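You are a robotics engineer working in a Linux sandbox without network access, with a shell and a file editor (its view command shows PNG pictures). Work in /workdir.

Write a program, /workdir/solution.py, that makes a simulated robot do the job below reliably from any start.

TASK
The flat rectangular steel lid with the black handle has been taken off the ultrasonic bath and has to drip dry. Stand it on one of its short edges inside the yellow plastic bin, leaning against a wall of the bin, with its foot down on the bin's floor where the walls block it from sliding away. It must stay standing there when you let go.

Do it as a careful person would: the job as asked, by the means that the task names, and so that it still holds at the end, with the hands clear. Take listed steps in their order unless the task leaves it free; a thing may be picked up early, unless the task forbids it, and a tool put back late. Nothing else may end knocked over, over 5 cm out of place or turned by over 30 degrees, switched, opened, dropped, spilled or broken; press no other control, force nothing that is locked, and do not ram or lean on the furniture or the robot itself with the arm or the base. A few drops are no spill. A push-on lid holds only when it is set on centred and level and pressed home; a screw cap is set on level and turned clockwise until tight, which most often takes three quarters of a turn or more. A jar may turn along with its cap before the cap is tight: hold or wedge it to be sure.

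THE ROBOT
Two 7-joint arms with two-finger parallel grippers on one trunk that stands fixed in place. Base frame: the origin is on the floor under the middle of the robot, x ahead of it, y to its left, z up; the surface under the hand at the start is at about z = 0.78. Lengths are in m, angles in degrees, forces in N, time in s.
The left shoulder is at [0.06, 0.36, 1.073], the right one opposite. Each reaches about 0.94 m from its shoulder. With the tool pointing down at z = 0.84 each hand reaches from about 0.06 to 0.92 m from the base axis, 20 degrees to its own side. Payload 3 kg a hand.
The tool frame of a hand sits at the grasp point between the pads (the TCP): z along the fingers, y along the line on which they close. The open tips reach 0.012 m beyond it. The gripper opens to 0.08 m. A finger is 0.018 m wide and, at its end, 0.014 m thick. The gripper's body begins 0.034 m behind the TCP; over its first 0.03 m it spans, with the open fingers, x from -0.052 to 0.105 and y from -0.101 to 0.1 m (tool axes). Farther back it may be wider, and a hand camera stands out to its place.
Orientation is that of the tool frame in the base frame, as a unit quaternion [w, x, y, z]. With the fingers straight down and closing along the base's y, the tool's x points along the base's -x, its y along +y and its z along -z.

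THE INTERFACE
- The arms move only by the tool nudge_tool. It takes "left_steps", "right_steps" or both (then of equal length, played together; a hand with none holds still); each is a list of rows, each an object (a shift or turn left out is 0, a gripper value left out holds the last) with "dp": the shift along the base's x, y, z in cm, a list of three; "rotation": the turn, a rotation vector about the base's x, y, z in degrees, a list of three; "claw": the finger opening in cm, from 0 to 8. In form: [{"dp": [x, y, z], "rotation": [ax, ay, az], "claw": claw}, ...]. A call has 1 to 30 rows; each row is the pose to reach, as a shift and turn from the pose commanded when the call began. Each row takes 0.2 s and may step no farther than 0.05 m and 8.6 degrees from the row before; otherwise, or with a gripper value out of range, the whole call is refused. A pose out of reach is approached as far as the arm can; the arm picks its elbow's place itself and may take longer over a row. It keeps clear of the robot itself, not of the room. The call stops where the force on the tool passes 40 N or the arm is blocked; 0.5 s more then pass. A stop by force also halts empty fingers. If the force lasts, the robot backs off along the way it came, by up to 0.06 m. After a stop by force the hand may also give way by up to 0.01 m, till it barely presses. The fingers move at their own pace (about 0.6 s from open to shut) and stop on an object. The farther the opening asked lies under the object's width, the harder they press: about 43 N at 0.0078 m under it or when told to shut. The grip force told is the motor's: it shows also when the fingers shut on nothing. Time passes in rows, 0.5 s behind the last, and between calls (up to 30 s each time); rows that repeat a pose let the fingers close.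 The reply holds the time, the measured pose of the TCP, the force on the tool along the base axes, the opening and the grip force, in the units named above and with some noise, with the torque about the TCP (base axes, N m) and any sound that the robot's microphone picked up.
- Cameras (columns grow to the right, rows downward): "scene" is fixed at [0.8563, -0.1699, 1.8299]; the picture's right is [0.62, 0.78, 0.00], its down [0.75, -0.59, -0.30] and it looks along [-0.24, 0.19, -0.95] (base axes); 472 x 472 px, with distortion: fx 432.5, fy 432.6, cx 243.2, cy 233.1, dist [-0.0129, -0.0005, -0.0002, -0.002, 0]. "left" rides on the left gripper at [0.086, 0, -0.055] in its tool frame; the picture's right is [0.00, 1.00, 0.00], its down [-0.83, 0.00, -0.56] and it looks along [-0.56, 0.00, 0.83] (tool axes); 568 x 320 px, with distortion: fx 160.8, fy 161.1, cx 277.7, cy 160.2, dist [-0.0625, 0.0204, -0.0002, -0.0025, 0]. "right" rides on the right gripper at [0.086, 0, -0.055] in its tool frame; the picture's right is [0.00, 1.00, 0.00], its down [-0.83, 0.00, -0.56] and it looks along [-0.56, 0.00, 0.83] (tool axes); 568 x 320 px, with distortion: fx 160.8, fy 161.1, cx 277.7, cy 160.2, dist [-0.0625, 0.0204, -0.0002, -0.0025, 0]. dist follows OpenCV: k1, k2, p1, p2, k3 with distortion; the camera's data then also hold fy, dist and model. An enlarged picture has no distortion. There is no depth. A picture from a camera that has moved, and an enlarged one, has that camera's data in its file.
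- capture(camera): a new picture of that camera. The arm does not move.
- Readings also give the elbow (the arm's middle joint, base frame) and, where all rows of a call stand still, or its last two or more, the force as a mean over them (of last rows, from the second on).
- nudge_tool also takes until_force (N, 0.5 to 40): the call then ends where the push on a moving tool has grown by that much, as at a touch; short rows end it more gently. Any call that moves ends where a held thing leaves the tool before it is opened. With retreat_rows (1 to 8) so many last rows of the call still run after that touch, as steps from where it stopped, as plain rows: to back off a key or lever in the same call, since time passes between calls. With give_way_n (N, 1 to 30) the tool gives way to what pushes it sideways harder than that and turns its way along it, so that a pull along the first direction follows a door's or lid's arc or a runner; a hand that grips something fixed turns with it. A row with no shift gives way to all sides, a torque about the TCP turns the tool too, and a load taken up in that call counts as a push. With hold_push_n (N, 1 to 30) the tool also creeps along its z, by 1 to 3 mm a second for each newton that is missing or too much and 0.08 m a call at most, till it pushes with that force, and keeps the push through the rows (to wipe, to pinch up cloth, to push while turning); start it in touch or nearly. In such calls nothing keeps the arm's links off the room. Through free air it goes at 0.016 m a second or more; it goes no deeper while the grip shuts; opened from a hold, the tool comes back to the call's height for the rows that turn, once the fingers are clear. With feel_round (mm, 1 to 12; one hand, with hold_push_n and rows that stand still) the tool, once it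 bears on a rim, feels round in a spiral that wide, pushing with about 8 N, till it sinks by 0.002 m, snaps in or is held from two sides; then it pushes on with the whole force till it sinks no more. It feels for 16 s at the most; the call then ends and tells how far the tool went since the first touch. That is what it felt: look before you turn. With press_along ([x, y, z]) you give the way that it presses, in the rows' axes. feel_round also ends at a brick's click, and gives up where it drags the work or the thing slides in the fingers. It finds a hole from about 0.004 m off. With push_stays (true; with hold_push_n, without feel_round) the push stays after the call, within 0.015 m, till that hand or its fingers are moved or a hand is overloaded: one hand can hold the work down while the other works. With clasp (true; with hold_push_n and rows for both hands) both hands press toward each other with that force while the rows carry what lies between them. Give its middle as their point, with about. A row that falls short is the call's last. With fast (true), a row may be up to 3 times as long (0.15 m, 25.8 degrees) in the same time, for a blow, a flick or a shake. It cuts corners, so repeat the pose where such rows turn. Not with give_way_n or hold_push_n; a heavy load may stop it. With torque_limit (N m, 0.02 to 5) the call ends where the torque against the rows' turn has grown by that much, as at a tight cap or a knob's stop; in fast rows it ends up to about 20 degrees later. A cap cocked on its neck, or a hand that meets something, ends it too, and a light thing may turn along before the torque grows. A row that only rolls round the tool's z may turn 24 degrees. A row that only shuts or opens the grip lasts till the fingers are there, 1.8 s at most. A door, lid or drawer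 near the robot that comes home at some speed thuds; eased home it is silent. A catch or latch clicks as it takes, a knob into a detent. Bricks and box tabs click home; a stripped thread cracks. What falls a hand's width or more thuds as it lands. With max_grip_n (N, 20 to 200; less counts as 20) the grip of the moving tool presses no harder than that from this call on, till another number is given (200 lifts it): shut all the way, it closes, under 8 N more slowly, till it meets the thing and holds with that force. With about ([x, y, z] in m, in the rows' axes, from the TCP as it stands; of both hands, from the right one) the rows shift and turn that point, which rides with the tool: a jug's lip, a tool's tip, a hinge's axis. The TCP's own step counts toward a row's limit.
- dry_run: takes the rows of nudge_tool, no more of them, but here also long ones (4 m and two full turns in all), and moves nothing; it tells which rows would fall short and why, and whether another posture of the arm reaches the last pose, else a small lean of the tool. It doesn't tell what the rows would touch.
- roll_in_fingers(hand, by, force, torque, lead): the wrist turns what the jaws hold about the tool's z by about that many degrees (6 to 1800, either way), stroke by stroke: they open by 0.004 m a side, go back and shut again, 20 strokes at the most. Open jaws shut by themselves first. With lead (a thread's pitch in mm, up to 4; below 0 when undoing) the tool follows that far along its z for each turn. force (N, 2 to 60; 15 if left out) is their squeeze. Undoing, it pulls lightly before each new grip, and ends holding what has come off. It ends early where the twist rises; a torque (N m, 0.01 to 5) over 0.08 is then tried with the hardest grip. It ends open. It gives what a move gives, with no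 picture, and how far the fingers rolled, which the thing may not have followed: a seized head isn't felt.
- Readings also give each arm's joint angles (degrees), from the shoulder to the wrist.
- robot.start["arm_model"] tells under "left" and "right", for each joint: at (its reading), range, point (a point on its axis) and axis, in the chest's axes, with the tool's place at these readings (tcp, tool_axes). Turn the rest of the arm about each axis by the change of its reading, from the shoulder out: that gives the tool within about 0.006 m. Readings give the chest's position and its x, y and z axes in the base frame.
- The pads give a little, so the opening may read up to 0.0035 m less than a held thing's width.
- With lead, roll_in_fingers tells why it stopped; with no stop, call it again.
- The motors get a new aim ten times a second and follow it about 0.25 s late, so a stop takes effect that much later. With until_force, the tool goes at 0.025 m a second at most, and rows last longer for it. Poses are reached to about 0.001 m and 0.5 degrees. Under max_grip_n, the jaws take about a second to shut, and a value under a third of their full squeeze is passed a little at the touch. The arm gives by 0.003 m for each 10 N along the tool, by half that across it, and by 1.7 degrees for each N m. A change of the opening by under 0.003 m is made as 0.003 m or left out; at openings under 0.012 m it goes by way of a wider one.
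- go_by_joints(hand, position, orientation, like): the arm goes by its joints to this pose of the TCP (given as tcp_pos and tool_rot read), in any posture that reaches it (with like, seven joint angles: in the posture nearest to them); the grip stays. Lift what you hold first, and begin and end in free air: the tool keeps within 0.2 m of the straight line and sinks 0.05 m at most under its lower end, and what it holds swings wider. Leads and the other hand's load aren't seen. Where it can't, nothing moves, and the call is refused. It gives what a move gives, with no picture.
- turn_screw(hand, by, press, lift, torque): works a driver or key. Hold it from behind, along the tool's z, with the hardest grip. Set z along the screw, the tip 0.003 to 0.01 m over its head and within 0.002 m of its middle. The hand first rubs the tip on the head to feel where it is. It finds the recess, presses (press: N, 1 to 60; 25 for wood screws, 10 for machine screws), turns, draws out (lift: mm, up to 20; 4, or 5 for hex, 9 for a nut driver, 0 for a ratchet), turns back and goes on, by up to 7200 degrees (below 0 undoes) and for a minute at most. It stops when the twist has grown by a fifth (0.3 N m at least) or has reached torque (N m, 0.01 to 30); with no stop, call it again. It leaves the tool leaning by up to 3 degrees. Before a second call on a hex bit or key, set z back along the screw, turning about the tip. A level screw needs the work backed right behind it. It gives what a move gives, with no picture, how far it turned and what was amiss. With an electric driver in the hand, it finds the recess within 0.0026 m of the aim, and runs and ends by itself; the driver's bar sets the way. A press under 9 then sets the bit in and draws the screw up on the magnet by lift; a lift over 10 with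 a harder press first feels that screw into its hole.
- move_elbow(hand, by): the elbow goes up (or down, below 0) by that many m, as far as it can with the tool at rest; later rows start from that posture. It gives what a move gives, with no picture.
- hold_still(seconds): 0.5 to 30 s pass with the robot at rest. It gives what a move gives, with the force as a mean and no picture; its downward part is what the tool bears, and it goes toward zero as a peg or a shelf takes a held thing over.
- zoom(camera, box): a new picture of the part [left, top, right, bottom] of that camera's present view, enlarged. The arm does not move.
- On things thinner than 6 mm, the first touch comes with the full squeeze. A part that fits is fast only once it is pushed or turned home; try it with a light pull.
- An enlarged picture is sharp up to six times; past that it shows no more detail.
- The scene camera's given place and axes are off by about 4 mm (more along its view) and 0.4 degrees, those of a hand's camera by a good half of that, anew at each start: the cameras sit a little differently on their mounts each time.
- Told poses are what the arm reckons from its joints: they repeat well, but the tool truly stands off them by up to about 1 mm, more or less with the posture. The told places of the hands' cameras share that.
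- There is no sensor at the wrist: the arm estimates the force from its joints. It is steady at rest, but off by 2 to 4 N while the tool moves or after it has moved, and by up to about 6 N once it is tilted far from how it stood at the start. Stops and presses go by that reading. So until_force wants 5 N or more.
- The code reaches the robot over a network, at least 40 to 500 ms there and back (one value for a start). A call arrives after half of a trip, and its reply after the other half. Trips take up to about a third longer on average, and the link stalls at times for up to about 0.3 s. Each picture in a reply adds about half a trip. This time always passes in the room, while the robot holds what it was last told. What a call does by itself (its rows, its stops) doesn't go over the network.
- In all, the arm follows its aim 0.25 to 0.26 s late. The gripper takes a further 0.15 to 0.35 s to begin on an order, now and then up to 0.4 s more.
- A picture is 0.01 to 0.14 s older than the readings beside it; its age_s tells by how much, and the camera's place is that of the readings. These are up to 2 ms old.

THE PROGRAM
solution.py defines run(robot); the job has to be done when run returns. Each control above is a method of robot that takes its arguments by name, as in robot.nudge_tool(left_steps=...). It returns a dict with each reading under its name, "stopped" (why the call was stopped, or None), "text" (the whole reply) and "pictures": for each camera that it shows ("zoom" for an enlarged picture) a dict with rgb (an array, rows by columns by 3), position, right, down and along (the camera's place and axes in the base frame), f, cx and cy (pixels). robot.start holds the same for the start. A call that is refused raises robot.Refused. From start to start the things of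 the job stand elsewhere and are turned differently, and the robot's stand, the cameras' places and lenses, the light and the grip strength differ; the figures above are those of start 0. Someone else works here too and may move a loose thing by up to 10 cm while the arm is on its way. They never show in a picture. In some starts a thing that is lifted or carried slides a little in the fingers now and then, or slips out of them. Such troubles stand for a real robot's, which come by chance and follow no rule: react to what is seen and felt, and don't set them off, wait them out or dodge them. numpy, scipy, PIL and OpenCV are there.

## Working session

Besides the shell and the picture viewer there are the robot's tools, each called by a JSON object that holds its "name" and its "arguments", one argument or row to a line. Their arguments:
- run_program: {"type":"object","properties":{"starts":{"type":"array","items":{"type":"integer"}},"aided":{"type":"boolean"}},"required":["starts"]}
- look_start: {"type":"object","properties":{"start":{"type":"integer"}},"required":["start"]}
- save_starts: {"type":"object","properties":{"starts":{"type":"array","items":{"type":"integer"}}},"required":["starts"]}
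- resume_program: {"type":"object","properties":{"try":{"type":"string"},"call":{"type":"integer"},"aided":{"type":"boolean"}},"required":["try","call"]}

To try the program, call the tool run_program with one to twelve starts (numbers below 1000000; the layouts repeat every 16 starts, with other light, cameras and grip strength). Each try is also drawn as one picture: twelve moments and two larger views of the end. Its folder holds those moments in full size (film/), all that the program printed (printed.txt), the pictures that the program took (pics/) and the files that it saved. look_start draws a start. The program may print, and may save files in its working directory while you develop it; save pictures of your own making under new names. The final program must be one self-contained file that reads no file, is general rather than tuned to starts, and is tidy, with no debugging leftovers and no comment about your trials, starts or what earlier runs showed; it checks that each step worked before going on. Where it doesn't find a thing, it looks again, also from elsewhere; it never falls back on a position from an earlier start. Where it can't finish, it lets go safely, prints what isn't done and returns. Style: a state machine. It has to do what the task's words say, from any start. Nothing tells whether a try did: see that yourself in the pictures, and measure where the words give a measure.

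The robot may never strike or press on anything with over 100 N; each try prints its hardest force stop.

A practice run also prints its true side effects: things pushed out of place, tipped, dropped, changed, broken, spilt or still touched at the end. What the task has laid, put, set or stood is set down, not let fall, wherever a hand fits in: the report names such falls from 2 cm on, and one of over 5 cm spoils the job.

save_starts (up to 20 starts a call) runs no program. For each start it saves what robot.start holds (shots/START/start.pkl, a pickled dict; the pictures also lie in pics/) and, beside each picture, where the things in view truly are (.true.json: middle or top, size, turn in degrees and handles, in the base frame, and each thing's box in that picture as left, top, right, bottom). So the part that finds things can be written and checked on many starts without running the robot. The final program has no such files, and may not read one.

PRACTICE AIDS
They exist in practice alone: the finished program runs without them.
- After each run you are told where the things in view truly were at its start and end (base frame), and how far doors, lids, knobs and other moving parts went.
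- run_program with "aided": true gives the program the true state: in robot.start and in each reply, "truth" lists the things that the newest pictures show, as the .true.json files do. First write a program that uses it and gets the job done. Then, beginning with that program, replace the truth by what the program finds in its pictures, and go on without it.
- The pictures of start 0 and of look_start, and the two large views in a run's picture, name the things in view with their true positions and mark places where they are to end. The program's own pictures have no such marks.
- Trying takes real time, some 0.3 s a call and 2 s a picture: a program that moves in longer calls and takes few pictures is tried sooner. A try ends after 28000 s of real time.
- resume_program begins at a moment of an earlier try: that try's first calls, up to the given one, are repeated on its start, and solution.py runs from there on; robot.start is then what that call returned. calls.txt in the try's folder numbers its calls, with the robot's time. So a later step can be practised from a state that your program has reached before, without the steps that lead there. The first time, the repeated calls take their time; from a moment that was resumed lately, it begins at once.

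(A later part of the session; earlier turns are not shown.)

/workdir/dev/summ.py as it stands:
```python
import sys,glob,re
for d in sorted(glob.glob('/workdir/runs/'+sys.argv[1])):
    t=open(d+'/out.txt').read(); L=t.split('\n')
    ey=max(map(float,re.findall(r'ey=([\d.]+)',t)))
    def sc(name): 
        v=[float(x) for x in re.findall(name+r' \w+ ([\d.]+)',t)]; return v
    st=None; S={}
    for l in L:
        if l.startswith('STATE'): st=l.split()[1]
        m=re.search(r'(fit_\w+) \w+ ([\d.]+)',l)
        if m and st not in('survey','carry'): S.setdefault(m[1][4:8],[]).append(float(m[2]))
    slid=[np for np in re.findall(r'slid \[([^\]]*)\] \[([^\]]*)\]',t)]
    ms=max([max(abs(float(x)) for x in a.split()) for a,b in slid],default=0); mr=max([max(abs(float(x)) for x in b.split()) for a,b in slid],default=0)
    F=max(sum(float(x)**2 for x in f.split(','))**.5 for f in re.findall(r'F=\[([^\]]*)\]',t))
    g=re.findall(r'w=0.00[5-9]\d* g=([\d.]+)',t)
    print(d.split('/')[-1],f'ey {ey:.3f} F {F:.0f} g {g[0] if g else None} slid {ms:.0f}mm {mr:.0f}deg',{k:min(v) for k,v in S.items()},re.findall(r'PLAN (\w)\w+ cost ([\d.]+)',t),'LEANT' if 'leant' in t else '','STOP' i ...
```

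{"name": "run_program", "arguments": {
  "starts": [99,108,106,102,107,98,101,111,103,97,104,109],
  "aided": true
}}

```text
start 99: the program ran to its end; ended at 120 s after 89 calls; force stops 0; side effects: none; picture: runs/030_start99/film.png
truly, at the start (base frame, m): bath lid middle [0.741, 0.333, 0.796], turned -6.0 degrees; parts bin middle [0.82, -0.016, 0.842], turned 140.0 degrees
truly, at the end (base frame, m): bath lid middle [0.849, 0.02, 0.915], turned -87.0 degrees; parts bin middle [0.82, -0.01, 0.842], turned 139.0 degrees; valve spring middle [0.722, -0.262, 0.805], turned -50.0 degrees; valve spring middle [0.722, -0.304, 0.805], turned -10.0 degrees; valve spring middle [0.722, -0.22, 0.805], turned -90.0 degrees; valve spring middle [0.722, -0.346, 0.805], turned 30.0 degrees
truly, parts that move: measure button slides from 0 (shut) to 4 (open) mm: -0 at the start, -0 to -0 on the way, -0 at the end; tester probe slides from 0 (shut) to 110 (open) mm: 0 at the start, 0 to 0 on the way, 0 at the end; air valve lever turns from 0 (shut) to 90 (open) degrees: 0 at the start, 0 to 0 on the way, 0 at the end; air pressure selector turns from -45 (shut) to 45 (open) degrees: 45 at the start, 45 to 45 on the way, 45 at the end; blow-off hood turns from 0 (shut) to 105 (open) degrees: -0 at the start, -0 to -0 on the way, -0 at the end; blow-off stop button slides from 0 (shut) to 4 (open) mm: -0 at the start, -0 to -0 on the way, -0 at the end
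Setback in grasp: the lid is no longer where it lay | Done: the lid leans in the bin, 12 degrees from upright.

start 108: the program ran to its end; ended at 105 s after 74 calls; force stops 0; side effects: none; picture: runs/030_start108/film.png
truly, at the start (base frame, m): bath lid middle [0.739, 0.288, 0.796], turned 3.0 degrees; parts bin middle [0.759, 0.036, 0.842], turned 128.0 degrees; lab beaker middle [0.78, 0.47, 0.827], turned -90.0 degrees; valve spring middle [0.722, -0.306, 0.805], turned -90.0 degrees
truly, at the end (base frame, m): bath lid middle [0.799, 0.065, 0.916], turned 80.0 degrees; parts bin middle [0.764, 0.043, 0.842], turned 126.0 degrees; valve spring middle [0.722, -0.306, 0.805], turned -90.0 degrees; valve spring middle [0.722, -0.348, 0.805], turned -50.0 degrees; valve spring middle [0.722, -0.39, 0.805], turned -10.0 degrees; valve spring middle [0.722, -0.432, 0.805], turned 30.0 degrees
truly, parts that move: measure button slides from 0 (shut) to 4 (open) mm: -0 at the start, -0 to -0 on the way, -0 at the end; tester probe slides from 0 (shut) to 110 (open) mm: 0 at the start, 0 to 0 on the way, 0 at the end; rinse water lever turns from 0 (shut) to 80 (open) degrees: 0 at the start, 0 to 0 on the way, 0 at the end; air valve lever turns from 0 (shut) to 90 (open) degrees: 0 at the start, 0 to 0 on the way, 0 at the end; air pressure selector turns from -45 (shut) to 45 (open) degrees: 45 at the start, 45 to 45 on the way, 45 at the end
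Done: the lid leans in the bin, 11 degrees from upright.

start 106: the program ran to its end; ended at 102 s after 73 calls; force stops 0; side effects: none; picture: runs/030_start106/film.png
truly, at the start (base frame, m): bath lid middle [0.881, 0.151, 0.796], turned -53.0 degrees; parts bin middle [0.775, -0.167, 0.842], turned 175.0 degrees; valve spring middle [0.772, -0.391, 0.805], turned -90.0 degrees; valve spring middle [0.772, -0.433, 0.805], turned -50.0 degrees
truly, at the end (base frame, m): bath lid middle [0.776, -0.118, 0.916], turned -138.0 degrees; parts bin middle [0.775, -0.16, 0.842], turned 176.0 degrees
truly, parts that move: air valve lever turns from 0 (shut) to 90 (open) degrees: 0 at the start, 0 to 0 on the way, 0 at the end; tester probe slides from 0 (shut) to 110 (open) mm: 0 at the start, 0 to 0 on the way, 0 at the end; air pressure selector turns from -45 (shut) to 45 (open) degrees: 45 at the start, 45 to 45 on the way, 45 at the end; measure button slides from 0 (shut) to 4 (open) mm: -0 at the start, -0 to -0 on the way, -0 at the end; blow-off hood turns from 0 (shut) to 105 (open) degrees: -0 at the start, -0 to -0 on the way, -0 at the end; blow-off stop button slides from 0 (shut) to 4 (open) mm: -0 at the start, -0 to -0 on the way, -0 at the end
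Done: the lid leans in the bin, 11 degrees from upright.

start 102: the program ran to its end; ended at 117 s after 74 calls; force stops 0; side effects: none; picture: runs/030_start102/film.png
truly, at the start (base frame, m): bath lid middle [0.707, 0.297, 0.796], turned -3.0 degrees; parts bin middle [0.732, 0.05, 0.842], turned 107.0 degrees; lab beaker middle [0.73, 0.52, 0.827], turned -90.0 degrees
truly, at the end (base frame, m): bath lid middle [0.781, 0.063, 0.916], turned 58.0 degrees; parts bin middle [0.74, 0.055, 0.842], turned 104.0 degrees; valve spring middle [0.672, -0.269, 0.805], turned -50.0 degrees; valve spring middle [0.672, -0.311, 0.805], turned -10.0 degrees; valve spring middle [0.672, -0.227, 0.805], turned -90.0 degrees; valve spring middle [0.672, -0.353, 0.805], turned 30.0 degrees; engine valve middle [0.73, -0.269, 0.835], turned -90.0 degrees; engine valve middle [0.73, -0.311, 0.835], turned -90.0 degrees; engine valve middle [0.73, -0.227, 0.835], turned -90.0 degrees; engine valve middle [0.73, -0.353, 0.835], turned -90.0 degrees; long steel tray middle [0.7, -0.327, 0.791], turned -90.0 degrees
truly, parts that move: tester probe slides from 0 (shut) to 110 (open) mm: 0 at the start, 0 to 0 on the way, 0 at the end; air valve lever turns from 0 (shut) to 90 (open) degrees: 0 at the start, 0 to 0 on the way, 0 at the end; rinse water lever turns from 0 (shut) to 80 (open) degrees: 0 at the start, 0 to 0 on the way, 0 at the end; blow-off hood turns from 0 (shut) to 105 (open) degrees: -0 at the start, -0 to -0 on the way, -0 at the end; measure button slides from 0 (shut) to 4 (open) mm: -0 at the start, -0 to -0 on the way, -0 at the end; air pressure selector turns from -45 (shut) to 45 (open) degrees: 45 at the start,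 45 to 45 on the way, 45 at the end
Done: the lid leans in the bin, 11 degrees from upright.

start 107: the program ran to its end; ended at 128 s after 74 calls; force stops 0; side effects: none; picture: runs/030_start107/film.png
truly, at the start (base frame, m): bath lid middle [0.803, 0.274, 0.796], turned -60.0 degrees; parts bin middle [0.924, -0.033, 0.842], turned -132.0 degrees; valve spring middle [0.772, -0.279, 0.805], turned -90.0 degrees
truly, at the end (base frame, m): bath lid middle [0.88, -0.006, 0.915], turned -88.0 degrees; parts bin middle [0.909, -0.024, 0.842], turned -131.0 degrees
truly, parts that move: measure button slides from 0 (shut) to 4 (open) mm: -0 at the start, -0 to -0 on the way, -0 at the end; tester probe slides from 0 (shut) to 110 (open) mm: 0 at the start, 0 to 0 on the way, 0 at the end; air valve lever turns from 0 (shut) to 90 (open) degrees: 0 at the start, 0 to 0 on the way, 0 at the end; blow-off hood turns from 0 (shut) to 105 (open) degrees: -0 at the start, -0 to -0 on the way, -0 at the end; air pressure selector turns from -45 (shut) to 45 (open) degrees: 45 at the start, 45 to 45 on the way, 45 at the end
Done: the lid leans in the bin, 15 degrees from upright.

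start 98: the program ran to its end; ended at 102 s after 74 calls; force stops 0; side effects: none; picture: runs/030_start98/film.png
truly, at the start (base frame, m): bath lid middle [0.895, 0.192, 0.796], turned -6.0 degrees; parts bin middle [0.854, -0.095, 0.842], turned 76.0 degrees; valve spring middle [0.67, -0.33, 0.805], turned -90.0 degrees; engine valve middle [0.728, -0.33, 0.835], turned -90.0 degrees; valve spring middle [0.67, -0.372, 0.805], turned -50.0 degrees; engine valve middle [0.728, -0.372, 0.835], turned -90.0 degrees; valve spring middle [0.67, -0.414, 0.805], turned -10.0 degrees
truly, at the end (base frame, m): bath lid middle [0.9, -0.106, 0.915], turned -58.0 degrees; parts bin middle [0.859, -0.099, 0.842], turned 77.0 degrees; valve spring middle [0.67, -0.33, 0.805], turned -90.0 degrees; valve spring middle [0.67, -0.372, 0.805], turned -50.0 degrees; valve spring middle [0.67, -0.414, 0.805], turned -10.0 degrees; engine valve middle [0.728, -0.33, 0.835], turned -90.0 degrees; engine valve middle [0.728, -0.372, 0.835], turned -90.0 degrees; valve spring middle [0.67, -0.456, 0.805], turned 30.0 degrees; engine valve middle [0.728, -0.414, 0.835], turned -90.0 degrees
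truly, parts that move: air valve lever turns from 0 (shut) to 90 (open) degrees: 0 at the start, 0 to 0 on the way, 0 at the end; tester probe slides from 0 (shut) to 110 (open) mm: 0 at the start, 0 to 0 on the way, 0 at the end; air pressure selector turns from -45 (shut) to 45 (open) degrees: 45 at the start, 45 to 45 on the way, 45 at the end; measure button slides from 0 (shut) to 4 (open) mm: -0 at the start, -0 to -0 on the way, -0 at the end; blow-off hood turns from 0 (shut) to 105 (open) degrees: -0 at the start, -0 to -0 on the way, -0 at the end; blow-off stop button slides from 0 (shut) to 4 (open) mm: -0 at the start, -0 to -0 on the way, -0 at the end; blow-off start button slides from 0 (shut) to 4 (open) mm: -0 at the start, -0 to -0 on the way, -0 at the end
Done: the lid leans in the bin, 12 degrees from upright.

start 101: the program ran to its end; ended at 100 s after 74 calls; force stops 0; side effects: none; picture: runs/030_start101/film.png
truly, at the start (base frame, m): bath lid middle [0.766, 0.263, 0.796], turned -26.0 degrees; parts bin middle [0.865, -0.022, 0.842], turned 106.0 degrees; valve spring middle [0.722, -0.279, 0.805], turned -90.0 degrees; valve spring middle [0.722, -0.321, 0.805], turned -50.0 degrees; engine valve middle [0.78, -0.279, 0.835], turned -90.0 degrees; valve spring middle [0.722, -0.363, 0.805], turned -10.0 degrees; engine valve middle [0.78, -0.321, 0.835], turned -90.0 degrees; engine valve middle [0.78, -0.363, 0.835], turned -90.0 degrees; valve spring middle [0.722, -0.405, 0.805], turned 30.0 degrees; long steel tray middle [0.75, -0.379, 0.791], turned -90.0 degrees; engine valve middle [0.78, -0.405, 0.835], turned -90.0 degrees
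truly, at the end (base frame, m): bath lid middle [0.902, -0.006, 0.915], turned -120.0 degrees; parts bin middle [0.866, -0.01, 0.842], turned 103.0 degrees; valve spring middle [0.722, -0.279, 0.805], turned -90.0 degrees; valve spring middle [0.722, -0.321, 0.805], turned -50.0 degrees; valve spring middle [0.722, -0.363, 0.805], turned -10.0 degrees; valve spring middle [0.722, -0.405, 0.805], turned 30.0 degrees
truly, parts that move: measure button slides from 0 (shut) to 4 (open) mm: -0 at the start, -0 to -0 on the way, -0 at the end; tester probe slides from 0 (shut) to 110 (open) mm: 0 at the start, 0 to 0 on the way, 0 at the end; air valve lever turns from 0 (shut) to 90 (open) degrees: 0 at the start, 0 to 0 on the way, 0 at the end; rinse water lever turns from 0 (shut) to 80 (open) degrees: 0 at the start, 0 to 0 on the way, 0 at the end; blow-off hood turns from 0 (shut) to 105 (open) degrees: -0 at the start, -0 to -0 on the way, -0 at the end; air pressure selector turns from -45 (shut) to 45 (open) degrees: 45 at the start, 45 to 45 on the way, 45 at the end
Done: the lid leans in the bin, 14 degrees from upright.

start 111: the program ran to its end; ended at 123 s after 74 calls; force stops 0; side effects: none; picture: runs/030_start111/film.png
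truly, at the start (base frame, m): bath lid middle [0.801, 0.275, 0.796], turned 31.0 degrees; parts bin middle [0.881, -0.017, 0.842], turned -81.0 degrees
truly, at the end (base frame, m): bath lid middle [0.929, -0.01, 0.915], turned -35.0 degrees; parts bin middle [0.895, -0.022, 0.842], turned -78.0 degrees
truly, parts that move: tester probe slides from 0 (shut) to 110 (open) mm: 0 at the start, 0 to 0 on the way, 0 at the end; air valve lever turns from 0 (shut) to 90 (open) degrees: 0 at the start, 0 to 0 on the way, 0 at the end; measure button slides from 0 (shut) to 4 (open) mm: -0 at the start, -0 to -0 on the way, -0 at the end; blow-off hood turns from 0 (shut) to 105 (open) degrees: -0 at the start, -0 to -0 on the way, -0 at the end; air pressure selector turns from -45 (shut) to 45 (open) degrees: 45 at the start, 45 to 45 on the way, 45 at the end
Done: the lid leans in the bin, 13 degrees from upright.

start 103: the program ran to its end; ended at 192 s after 119 calls; force stops 0; side effects: none; picture: runs/030_start103/film.png
truly, at the start (base frame, m): bath lid middle [0.874, 0.094, 0.796], turned 10.0 degrees; parts bin middle [0.802, -0.139, 0.842], turned 92.0 degrees; valve spring middle [0.684, -0.38, 0.805], turned -90.0 degrees; valve spring middle [0.684, -0.422, 0.805], turned -50.0 degrees; engine valve middle [0.742, -0.38, 0.835], turned -90.0 degrees; valve spring middle [0.684, -0.464, 0.805], turned -10.0 degrees; engine valve middle [0.742, -0.422, 0.835], turned -90.0 degrees
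truly, at the end (base frame, m): bath lid middle [0.849, -0.138, 0.916], turned 45.0 degrees; parts bin middle [0.807, -0.137, 0.842], turned 91.0 degrees; valve spring middle [0.684, -0.38, 0.805], turned -90.0 degrees; valve spring middle [0.684, -0.422, 0.805], turned -50.0 degrees; engine valve middle [0.742, -0.38, 0.835], turned -90.0 degrees; valve spring middle [0.684, -0.464, 0.805], turned -10.0 degrees
truly, parts that move: measure button slides from 0 (shut) to 4 (open) mm: -0 at the start, -0 to -0 on the way, -0 at the end; air valve lever turns from 0 (shut) to 90 (open) degrees: 0 at the start, 0 to 0 on the way, 0 at the end; air pressure selector turns from -45 (shut) to 45 (open) degrees: 45 at the start, 45 to 45 on the way, 45 at the end; tester probe slides from 0 (shut) to 110 (open) mm: 0 at the start, 0 to 0 on the way, 0 at the end; blow-off hood turns from 0 (shut) to 105 (open) degrees: -0 at the start, -0 to -0 on the way, -0 at the end; blow-off stop button slides from 0 (shut) to 4 (open) mm: -0 at the start, -0 to -0 on the way, -0 at the end; blow-off start button slides from 0 (shut) to 4 (open) mm: -0 at the start, -0 to -0 on the way, -0 at the end
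Setback in lift: the left hand did not arrive: stopped in row 8 (left hand): the held thin | Setback in lift: the left hand did not arrive: stopped in row 7 (left hand): the held thin | Done: the lid leans in the bin, 11 degrees from upright.

start 97: the program ran to its end; ended at 140 s after 89 calls; force stops 0; side effects: none; picture: runs/030_start97/film.png
truly, at the start (base frame, m): bath lid middle [0.829, 0.206, 0.796], turned 113.0 degrees; parts bin middle [0.854, -0.134, 0.842], turned 45.0 degrees; lab beaker middle [0.78, 0.52, 0.827], turned -90.0 degrees; tester probe middle [1.027, 0.33, 1.089], slid to 0.0 (shut 0.0, open 0.11)
truly, at the end (base frame, m): bath lid middle [0.822, -0.103, 0.915], turned 91.0 degrees; parts bin middle [0.853, -0.128, 0.842], turned 46.0 degrees; valve spring middle [0.722, -0.416, 0.805], turned -90.0 degrees
truly, parts that move: tester probe slides from 0 (shut) to 110 (open) mm: 0 at the start, 0 to 0 on the way, 0 at the end; measure button slides from 0 (shut) to 4 (open) mm: -0 at the start, -0 to -0 on the way, -0 at the end; air valve lever turns from 0 (shut) to 90 (open) degrees: 0 at the start, 0 to 0 on the way, 0 at the end; air pressure selector turns from -45 (shut) to 45 (open) degrees: 45 at the start, 45 to 45 on the way, 45 at the end; blow-off hood turns from 0 (shut) to 105 (open) degrees: -0 at the start, -0 to -0 on the way, -0 at the end; blow-off stop button slides from 0 (shut) to 4 (open) mm: -0 at the start, -0 to -0 on the way, -0 at the end; blow-off start button slides from 0 (shut) to 4 (open) mm: -0 at the start, -0 to -0 on the way, -0 at the end
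Setback in grasp: the lid is no longer where it lay | Done: the lid leans in the bin, 12 degrees from upright.

start 104: the program ran to its end; ended at 121 s after 74 calls; force stops 0; side effects: none; picture: runs/030_start104/film.png
truly, at the start (base frame, m): bath lid middle [0.723, 0.248, 0.796], turned -68.0 degrees; parts bin middle [0.825, -0.113, 0.842], turned -10.0 degrees; tester probe middle [1.027, 0.28, 1.089], slid to 0.0 (shut 0.0, open 0.11); valve spring middle [0.722, -0.286, 0.805], turned -90.0 degrees; valve spring middle [0.722, -0.328, 0.805], turned -50.0 degrees; engine valve middle [0.78, -0.286, 0.835], turned -90.0 degrees; valve spring middle [0.722, -0.37, 0.805], turned -10.0 degrees
truly, at the end (base frame, m): bath lid middle [0.813, -0.158, 0.915], turned 123.0 degrees; parts bin middle [0.824, -0.119, 0.842], turned -12.0 degrees; valve spring middle [0.722, -0.286, 0.805], turned -90.0 degrees; valve spring middle [0.722, -0.328, 0.805], turned -50.0 degrees; valve spring middle [0.722, -0.37, 0.805], turned -10.0 degrees; valve spring middle [0.722, -0.412, 0.805], turned 30.0 degrees
truly, parts that move: tester probe slides from 0 (shut) to 110 (open) mm: 0 at the start, 0 to 0 on the way, 0 at the end; measure button slides from 0 (shut) to 4 (open) mm: -0 at the start, -0 to -0 on the way, -0 at the end; air valve lever turns from 0 (shut) to 90 (open) degrees: 0 at the start, 0 to 0 on the way, 0 at the end; blow-off hood turns from 0 (shut) to 105 (open) degrees: -0 at the start, -0 to -0 on the way, -0 at the end; air pressure selector turns from -45 (shut) to 45 (open) degrees: 45 at the start, 45 to 45 on the way, 45 at the end; blow-off stop button slides from 0 (shut) to 4 (open) mm: -0 at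 the start, -0 to -0 on the way, -0 at the end
Done: the lid leans in the bin, 11 degrees from upright.

start 109: the program ran to its end; ended at 105 s after 74 calls; force stops 0; side effects: none; picture: runs/030_start109/film.png
truly, at the start (base frame, m): bath lid middle [0.791, 0.061, 0.796], turned -4.0 degrees; parts bin middle [0.833, -0.168, 0.842], turned 76.0 degrees; valve spring middle [0.744, -0.38, 0.805], turned -90.0 degrees; valve spring middle [0.744, -0.422, 0.805], turned -50.0 degrees; engine valve middle [0.802, -0.38, 0.835], turned -90.0 degrees
truly, at the end (base frame, m): bath lid middle [0.88, -0.182, 0.916], turned 28.0 degrees; parts bin middle [0.841, -0.169, 0.842], turned 74.0 degrees; valve spring middle [0.744, -0.38, 0.805], turned -90.0 degrees
truly, parts that move: air pressure selector turns from -45 (shut) to 45 (open) degrees: 45 at the start, 45 to 45 on the way, 45 at the end; measure button slides from 0 (shut) to 4 (open) mm: -0 at the start, -0 to -0 on the way, -0 at the end; air valve lever turns from 0 (shut) to 90 (open) degrees: 0 at the start, 0 to 0 on the way, 0 at the end; tester probe slides from 0 (shut) to 110 (open) mm: 0 at the start, 0 to 0 on the way, 0 at the end; blow-off hood turns from 0 (shut) to 105 (open) degrees: -0 at the start, -0 to -0 on the way, -0 at the end; blow-off stop button slides from 0 (shut) to 4 (open) mm: -0 at the start, -0 to -0 on the way, -0 at the end; blow-off start button slides from 0 (shut) to 4 (open) mm: -0 at the start, -0 to -0 on the way, -0 at the end
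Done: the lid leans in the bin, 11 degrees from upright.
```

```bash
cd /workdir && python dev/summ.py '030_*'; grep -h "WATCH" runs/030_*/out.txt | awk '{print $2,$4,$6}' | paste - - -
```

```text
030_start101 ey 0.346 F 5 g 20.9 slid 10mm 2deg {'lyin': 0.79, 'held': 0.75, 'bin': 0.74, 'lid': 0.82} [('l', '4.24')]   
030_start102 ey 0.359 F 4 g 45.0 slid 2mm 1deg {'lyin': 0.84, 'held': 0.79, 'bin': 0.63, 'lid': 0.8} [('l', '4.00')]   
030_start103 ey 0.358 F 5 g 34.0 slid 2mm 4deg {'lyin': 0.83, 'held': 0.77, 'bin': 0.68, 'lid': 0.82} [('l', '3.46'), ('l', '3.59'), ('l', '3.63')]   
030_start104 ey 0.358 F 4 g 26.6 slid 4mm 1deg {'lyin': 0.83, 'held': 0.75, 'bin': 0.71, 'lid': 0.88} [('l', '3.35')]   
030_start106 ey 0.375 F 4 g 34.1 slid 2mm 1deg {'lyin': 0.82, 'held': 0.81, 'bin': 0.72, 'lid': 0.79} [('l', '3.79')]   
030_start107 ey 0.355 F 3 g 27.9 slid 6mm 2deg {'lyin': 0.84, 'held': 0.74, 'bin': 0.78, 'lid': 0.83} [('l', '4.92')]   
030_start108 ey 0.359 F 4 g 43.4 slid 1mm 0deg {'lyin': 0.84, 'held': 0.78, 'bin': 0.58, 'lid': 0.81} [('l', '4.21')]   
030_start109 ey 0.353 F 4 g 31.1 slid 2mm 1deg {'lyin': 0.86, 'held': 0.79, 'bin': 0.64, 'lid': 0.84} [('l', '3.29')]   
030_start111 ey 0.350 F 4 g 20.6 slid 3mm 2deg {'lyin': 0.85, 'held': 0.78, 'bin': 0.64, 'lid': 0.84} [('l', '4.65')]   
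030_start97 ey 0.353 F 5 g 30.3 slid 2mm 1deg {'lyin': 0.24, 'held': 0.8, 'bin': 0.68, 'lid': 0.77} [('l', '3.01'), ('l', '2.47')]   
030_start98 ey 0.332 F 5 g 38.1 slid 4mm 1deg {'lyin': 0.81, 'held': 0.74, 'bin': 0.68, 'lid': 0.85} [('l', '5.15')]   
030_start99 ey 0.346 F 5 g 39.9 slid 4mm 2deg {'lyin': 0.24, 'held': 0.8, 'bin': 0.66, 'lid': 0.86} [('l', '5.45'), ('l', '4.75')]   
held 79 -38.0	free 76 -43.0	later 76 -43.0
held 78 -48.0	free 79 -46.0	later 79 -46.0
held 79 -49.0	free 79 -46.0	later 79 -46.0
held 78 -45.0	free 78 -45.0	later 78 -45.0
held 79 49.0	free 79 46.0	later 79 46.0
held 77 56.0	free 76 43.0	later 76 43.0
held 79 -47.0	free 79 -46.0	later 79 -46.0
held 79 -46.0	free 79 -46.0	later 79 -46.0
held 76 44.0	free 76 43.0	later 76 43.0
held 78 46.0	free 78 45.0	later 78 45.0
held 79 48.0	free 79 45.0	later 79 45.0
held 79 -46.0	free 79 -46.0	later 79 -46.0
```

```bash
cd /workdir && grep -E "STATE|PLAN|ey=" runs/030_start106/out.txt | cut -c1-190 | head -30; grep -l "leant" runs/*/out.txt
```

```text
STATE survey
  #1 go_by_joints t=1.8 left n=0 p=[0.5027, 0.3483, 1.1892] F=[-0.4, -0.7, 0.6] w=0.08 g=0.0 q=[-26, -23, 23, 123, 9, 79, -5] like [0, 0, 0, 0, 0, 0, 0] ey=0.308 
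STATE choose
  PLAN left cost 3.79 gripz [0.56, 0.0, -0.83] meet [0.75, 0.15, 0.99] yaw -80 pinch [0.112, 0.0] dir [-0.98, 0.21] edge 0.672 cpu 5.9
STATE grasp
  #8 nudge_tool t=11.9 left n=2 p=[0.5028, 0.348, 1.189] F=[-0.2, -0.5, 0.5] w=0.0315 g=0.1 q=[-26, -23, 23, 123, 9, 79, -5]  ey=0.308 
  #9 go_by_joints t=15.4 left n=0 p=[0.8613, 0.1826, 0.863] F=[-1.4, -0.5, 1.0] w=0.0315 g=0.0 q=[15, 56, -7, 71, 50, 37, 103] like [-1, 0, 1, 0, -1, 0, 1] ey=0.289 
  #13 nudge_tool t=17.2 left n=2 p=[0.8577, 0.1835, 0.8634] F=[0.1, 1.0, 1.7] w=0.0315 g=0.1 q=[15, 55, -7, 72, 50, 36, 102]  ey=0.289 
  #14 nudge_tool t=20.6 left n=6 p=[0.8814, 0.1516, 0.8047] F=[-1.5, -0.4, 0.4] w=0.0315 g=0.0 q=[16, 69, -7, 56, 48, 37, 108]  ey=0.280 
  #18 nudge_tool t=22.7 left n=2 p=[0.8812, 0.1516, 0.8047] F=[-2.5, 0.0, 0.9] w=0.0077 g=34.1 q=[16, 69, -7, 56, 48, 37, 107]  ey=0.280 
STATE lift
  #19 nudge_tool t=25.5 left n=11 p=[0.8804, 0.1519, 0.9504] F=[-0.8, 0.4, -1.5] w=0.0077 g=33.8 q=[18, 54, -10, 63, 44, 45, 114]  ey=0.282 
  #20 nudge_tool t=28.1 left n=10 p=[0.7501, 0.166, 1.0113] F=[-2.8, -0.4, -3.3] w=0.0077 g=34.5 q=[-1, 30, 7, 96, 73, 62, 60]  ey=0.355 
STATE hand_over
  #32 nudge_tool t=42.0 left n=2 p=[0.7505, 0.1658, 1.0119] F=[-2.9, 0.3, -0.7] w=0.0317 g=0.1 q=[-1, 30, 7, 96, 73, 62, 60]  ey=0.355 
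  #33 nudge_tool t=43.8 left n=6 p=[0.7395, 0.2286, 1.0417] F=[-1.5, 0.3, -0.3] w=0.0317 g=0.2 q=[-6, 26, 4, 99, 71, 68, 61]  ey=0.375 
  #34 nudge_tool t=45.2 left n=4 p=[0.7396, 0.2284, 1.1301] F=[-2.1, 0.8, -0.8] w=0.0317 g=0.0 q=[-6, 20, 4, 95, 68, 72, 70]  ey=0.373 
  #35 go_by_joints t=47.8 left n=0 p=[0.5029, 0.3482, 1.1885] F=[-0.3, 0.6, 0.2] w=0.0317 g=0.2 q=[-26, -23, 23, 123, 9, 79, -5] like [0, 0, 0, 0, 0, 0, 0] ey=0.308 
STATE carry
  #40 go_by_joints t=55.6 left n=0 p=[0.7752, 0.081, 1.1306] F=[-2.6, 0.6, -0.6] w=0.0317 g=0.1 q=[-2, 38, 26, 64, 19, 70, -78] like [-1, 0, 1, 0, 0, 0, 0] ey=0.335 
STATE lower
STATE touch_down
STATE release
  #58 go_by_joints t=76.3 left n=0 p=[0.5026, 0.3482, 1.1884] F=[0.4, 0.6, 0.8] w=0.0317 g=0.1 q=[-25, -23, 22, 123, 8, 79, -5] like [1, 0, -1, 0, 0, 0, 0] ey=0.309 
STATE check
runs/011_start24/out.txt
runs/011_start28/out.txt
```

```bash
cd /workdir && cat src/*.py > solution.py && python dev/unused.py solution.py; awk 'length>120' solution.py; python -m pyflakes solution.py 2>/dev/null; python -m pycodestyle --max-line-length=120 solution.py 2>/dev/null | head; grep -n "#" solution.py | cut -c1-150; wc -l solution.py; cp -r src src_v3b
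```

```text
unused global run
blank lines before section 2 ------------------------ poses
blank lines before section 2 ------------------------- arms
blank lines before section 2 --------------------- planning
blank lines before section 2 --------------------- pictures
blank lines before section 2 -- finding the bin and the lid
blank lines before section 2 --- the robot's hands and eyes
blank lines before section 2 ---------------------- the job
23:LOW_THINGS_Z = 0.91            # the bin and the loose things on the bench stay under this height
24:LOW_DEPTH = 0.34               # farther back than this from the bench's front edge stand tall machines
26:SHELF_X, SHELF_Y = 0.42, 0.487  # shelves stand at the robot's left, behind this x and beyond this y
35:BIN_INSIDE = np.array([0.071, 0.112])       # from the middle to the inner faces of the walls
40:# ---------------------------------------------------------------- poses
106:# ---------------------------------------------------------------- arms
108:# Joint angles at which the hands wait, high over the bench's edge; the left elbow is tucked in.
113:# Balls (x, y, z, radius) in the tool frame that cover the gripper's body, its camera and the wrist.
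118:# Balls on the forearm: how far from the elbow to the wrist, how far along the axis of the nearer one, radius.
235:# ---------------------------------------------------------------- planning
238:STAND_OFF = shift(z=-0.07)     # tool poses begin and end this far back along the fingers
239:CARRY_Z = 0.925                # the lid's lowest edge while it is carried
243:CLEAR_Z = 1.13                 # an empty hand rises this high before it goes home
247:# skew: between the lid's foot and the bin's long walls; gaps: from its corners to the long wall and the end wall
248:# height: of the foot over the bin's floor
252:SEATED = Stance(47.5, 78.5, (-0.0015, -0.005), 0.009)     # the light bin yields, so that both walls come to touch
254:SLID_DOWN = Stance(0, 41, (0.0, 0.012), 0.0)              # the whole foot lies against the long wall
258:# tool: the tool's pose in the lid's frame
260:# joints: the giver's, with the lid lifted
262:# approach, placing: the taker's balls on those ways
264:# The giver lifts the lid with the grip and brings it to the meeting pose, where the other hand pinches it.
266:# first, last: tool poses with the fingertips on the plate
548:# ---------------------------------------------------------------- pictures
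550:# correction: what to add to a camera's told place; metres, radians: how far it may still be off
673:# ---------------------------------------------------------------- finding the bin and the lid
675:# Points along edges of a thing as one camera sees them; out points across the edge, off the thing.
676:# part names what they belong to, and contrast how they show: "yellow", "dark" or "any".
678:# match: for each part, the share of its points in sight that lie on an edge of the picture
679:# offsets: for each camera, how far from the fitted pose the thing seems to it
682:# How far a fit may move a frame: along its x, y, z in m and about them in radians.
687:# How the lid may have moved in the tool's frame.
691:ON_EDGE = 0.0018               # m
692:# The change from pixel to pixel at which an edge counts half.
1057:# ---------------------------------------------------------------- the robot's hands and eyes
1063:# The longest shift and turn of one row.
1069:TOUCH = 10                     # N
1196:# ---------------------------------------------------------------- the job
1198:# Shifts of the hands from their places of rest, to look from elsewhere.
1202:LIKELY, SURE_HOLD, SURE_BIN, SURE_LID = 0.42, 0.50, 0.55, 0.62     # scores of a fit
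1203:PLAUSIBLE, CONVINCING = 0.50, 0.68                                 # the lid's score times its plainness
1204:MOST_RETRIES = 2               # with the lid in a hand, before it is laid back
1205:MOST_RELEASES = 2              # in the bin, for each shifts it a little
1206:MOST_SETBACKS = 14             # in all
1241:        self.lay_down = None                   # where the lid last lay flat on the bench
1242:        self.holder = self.hold = None         # the hand that has the lid, and its tool in the lid's frame
1245:    # States
1406:    # Looking
1469:    # Handling
1523 solution.py
```

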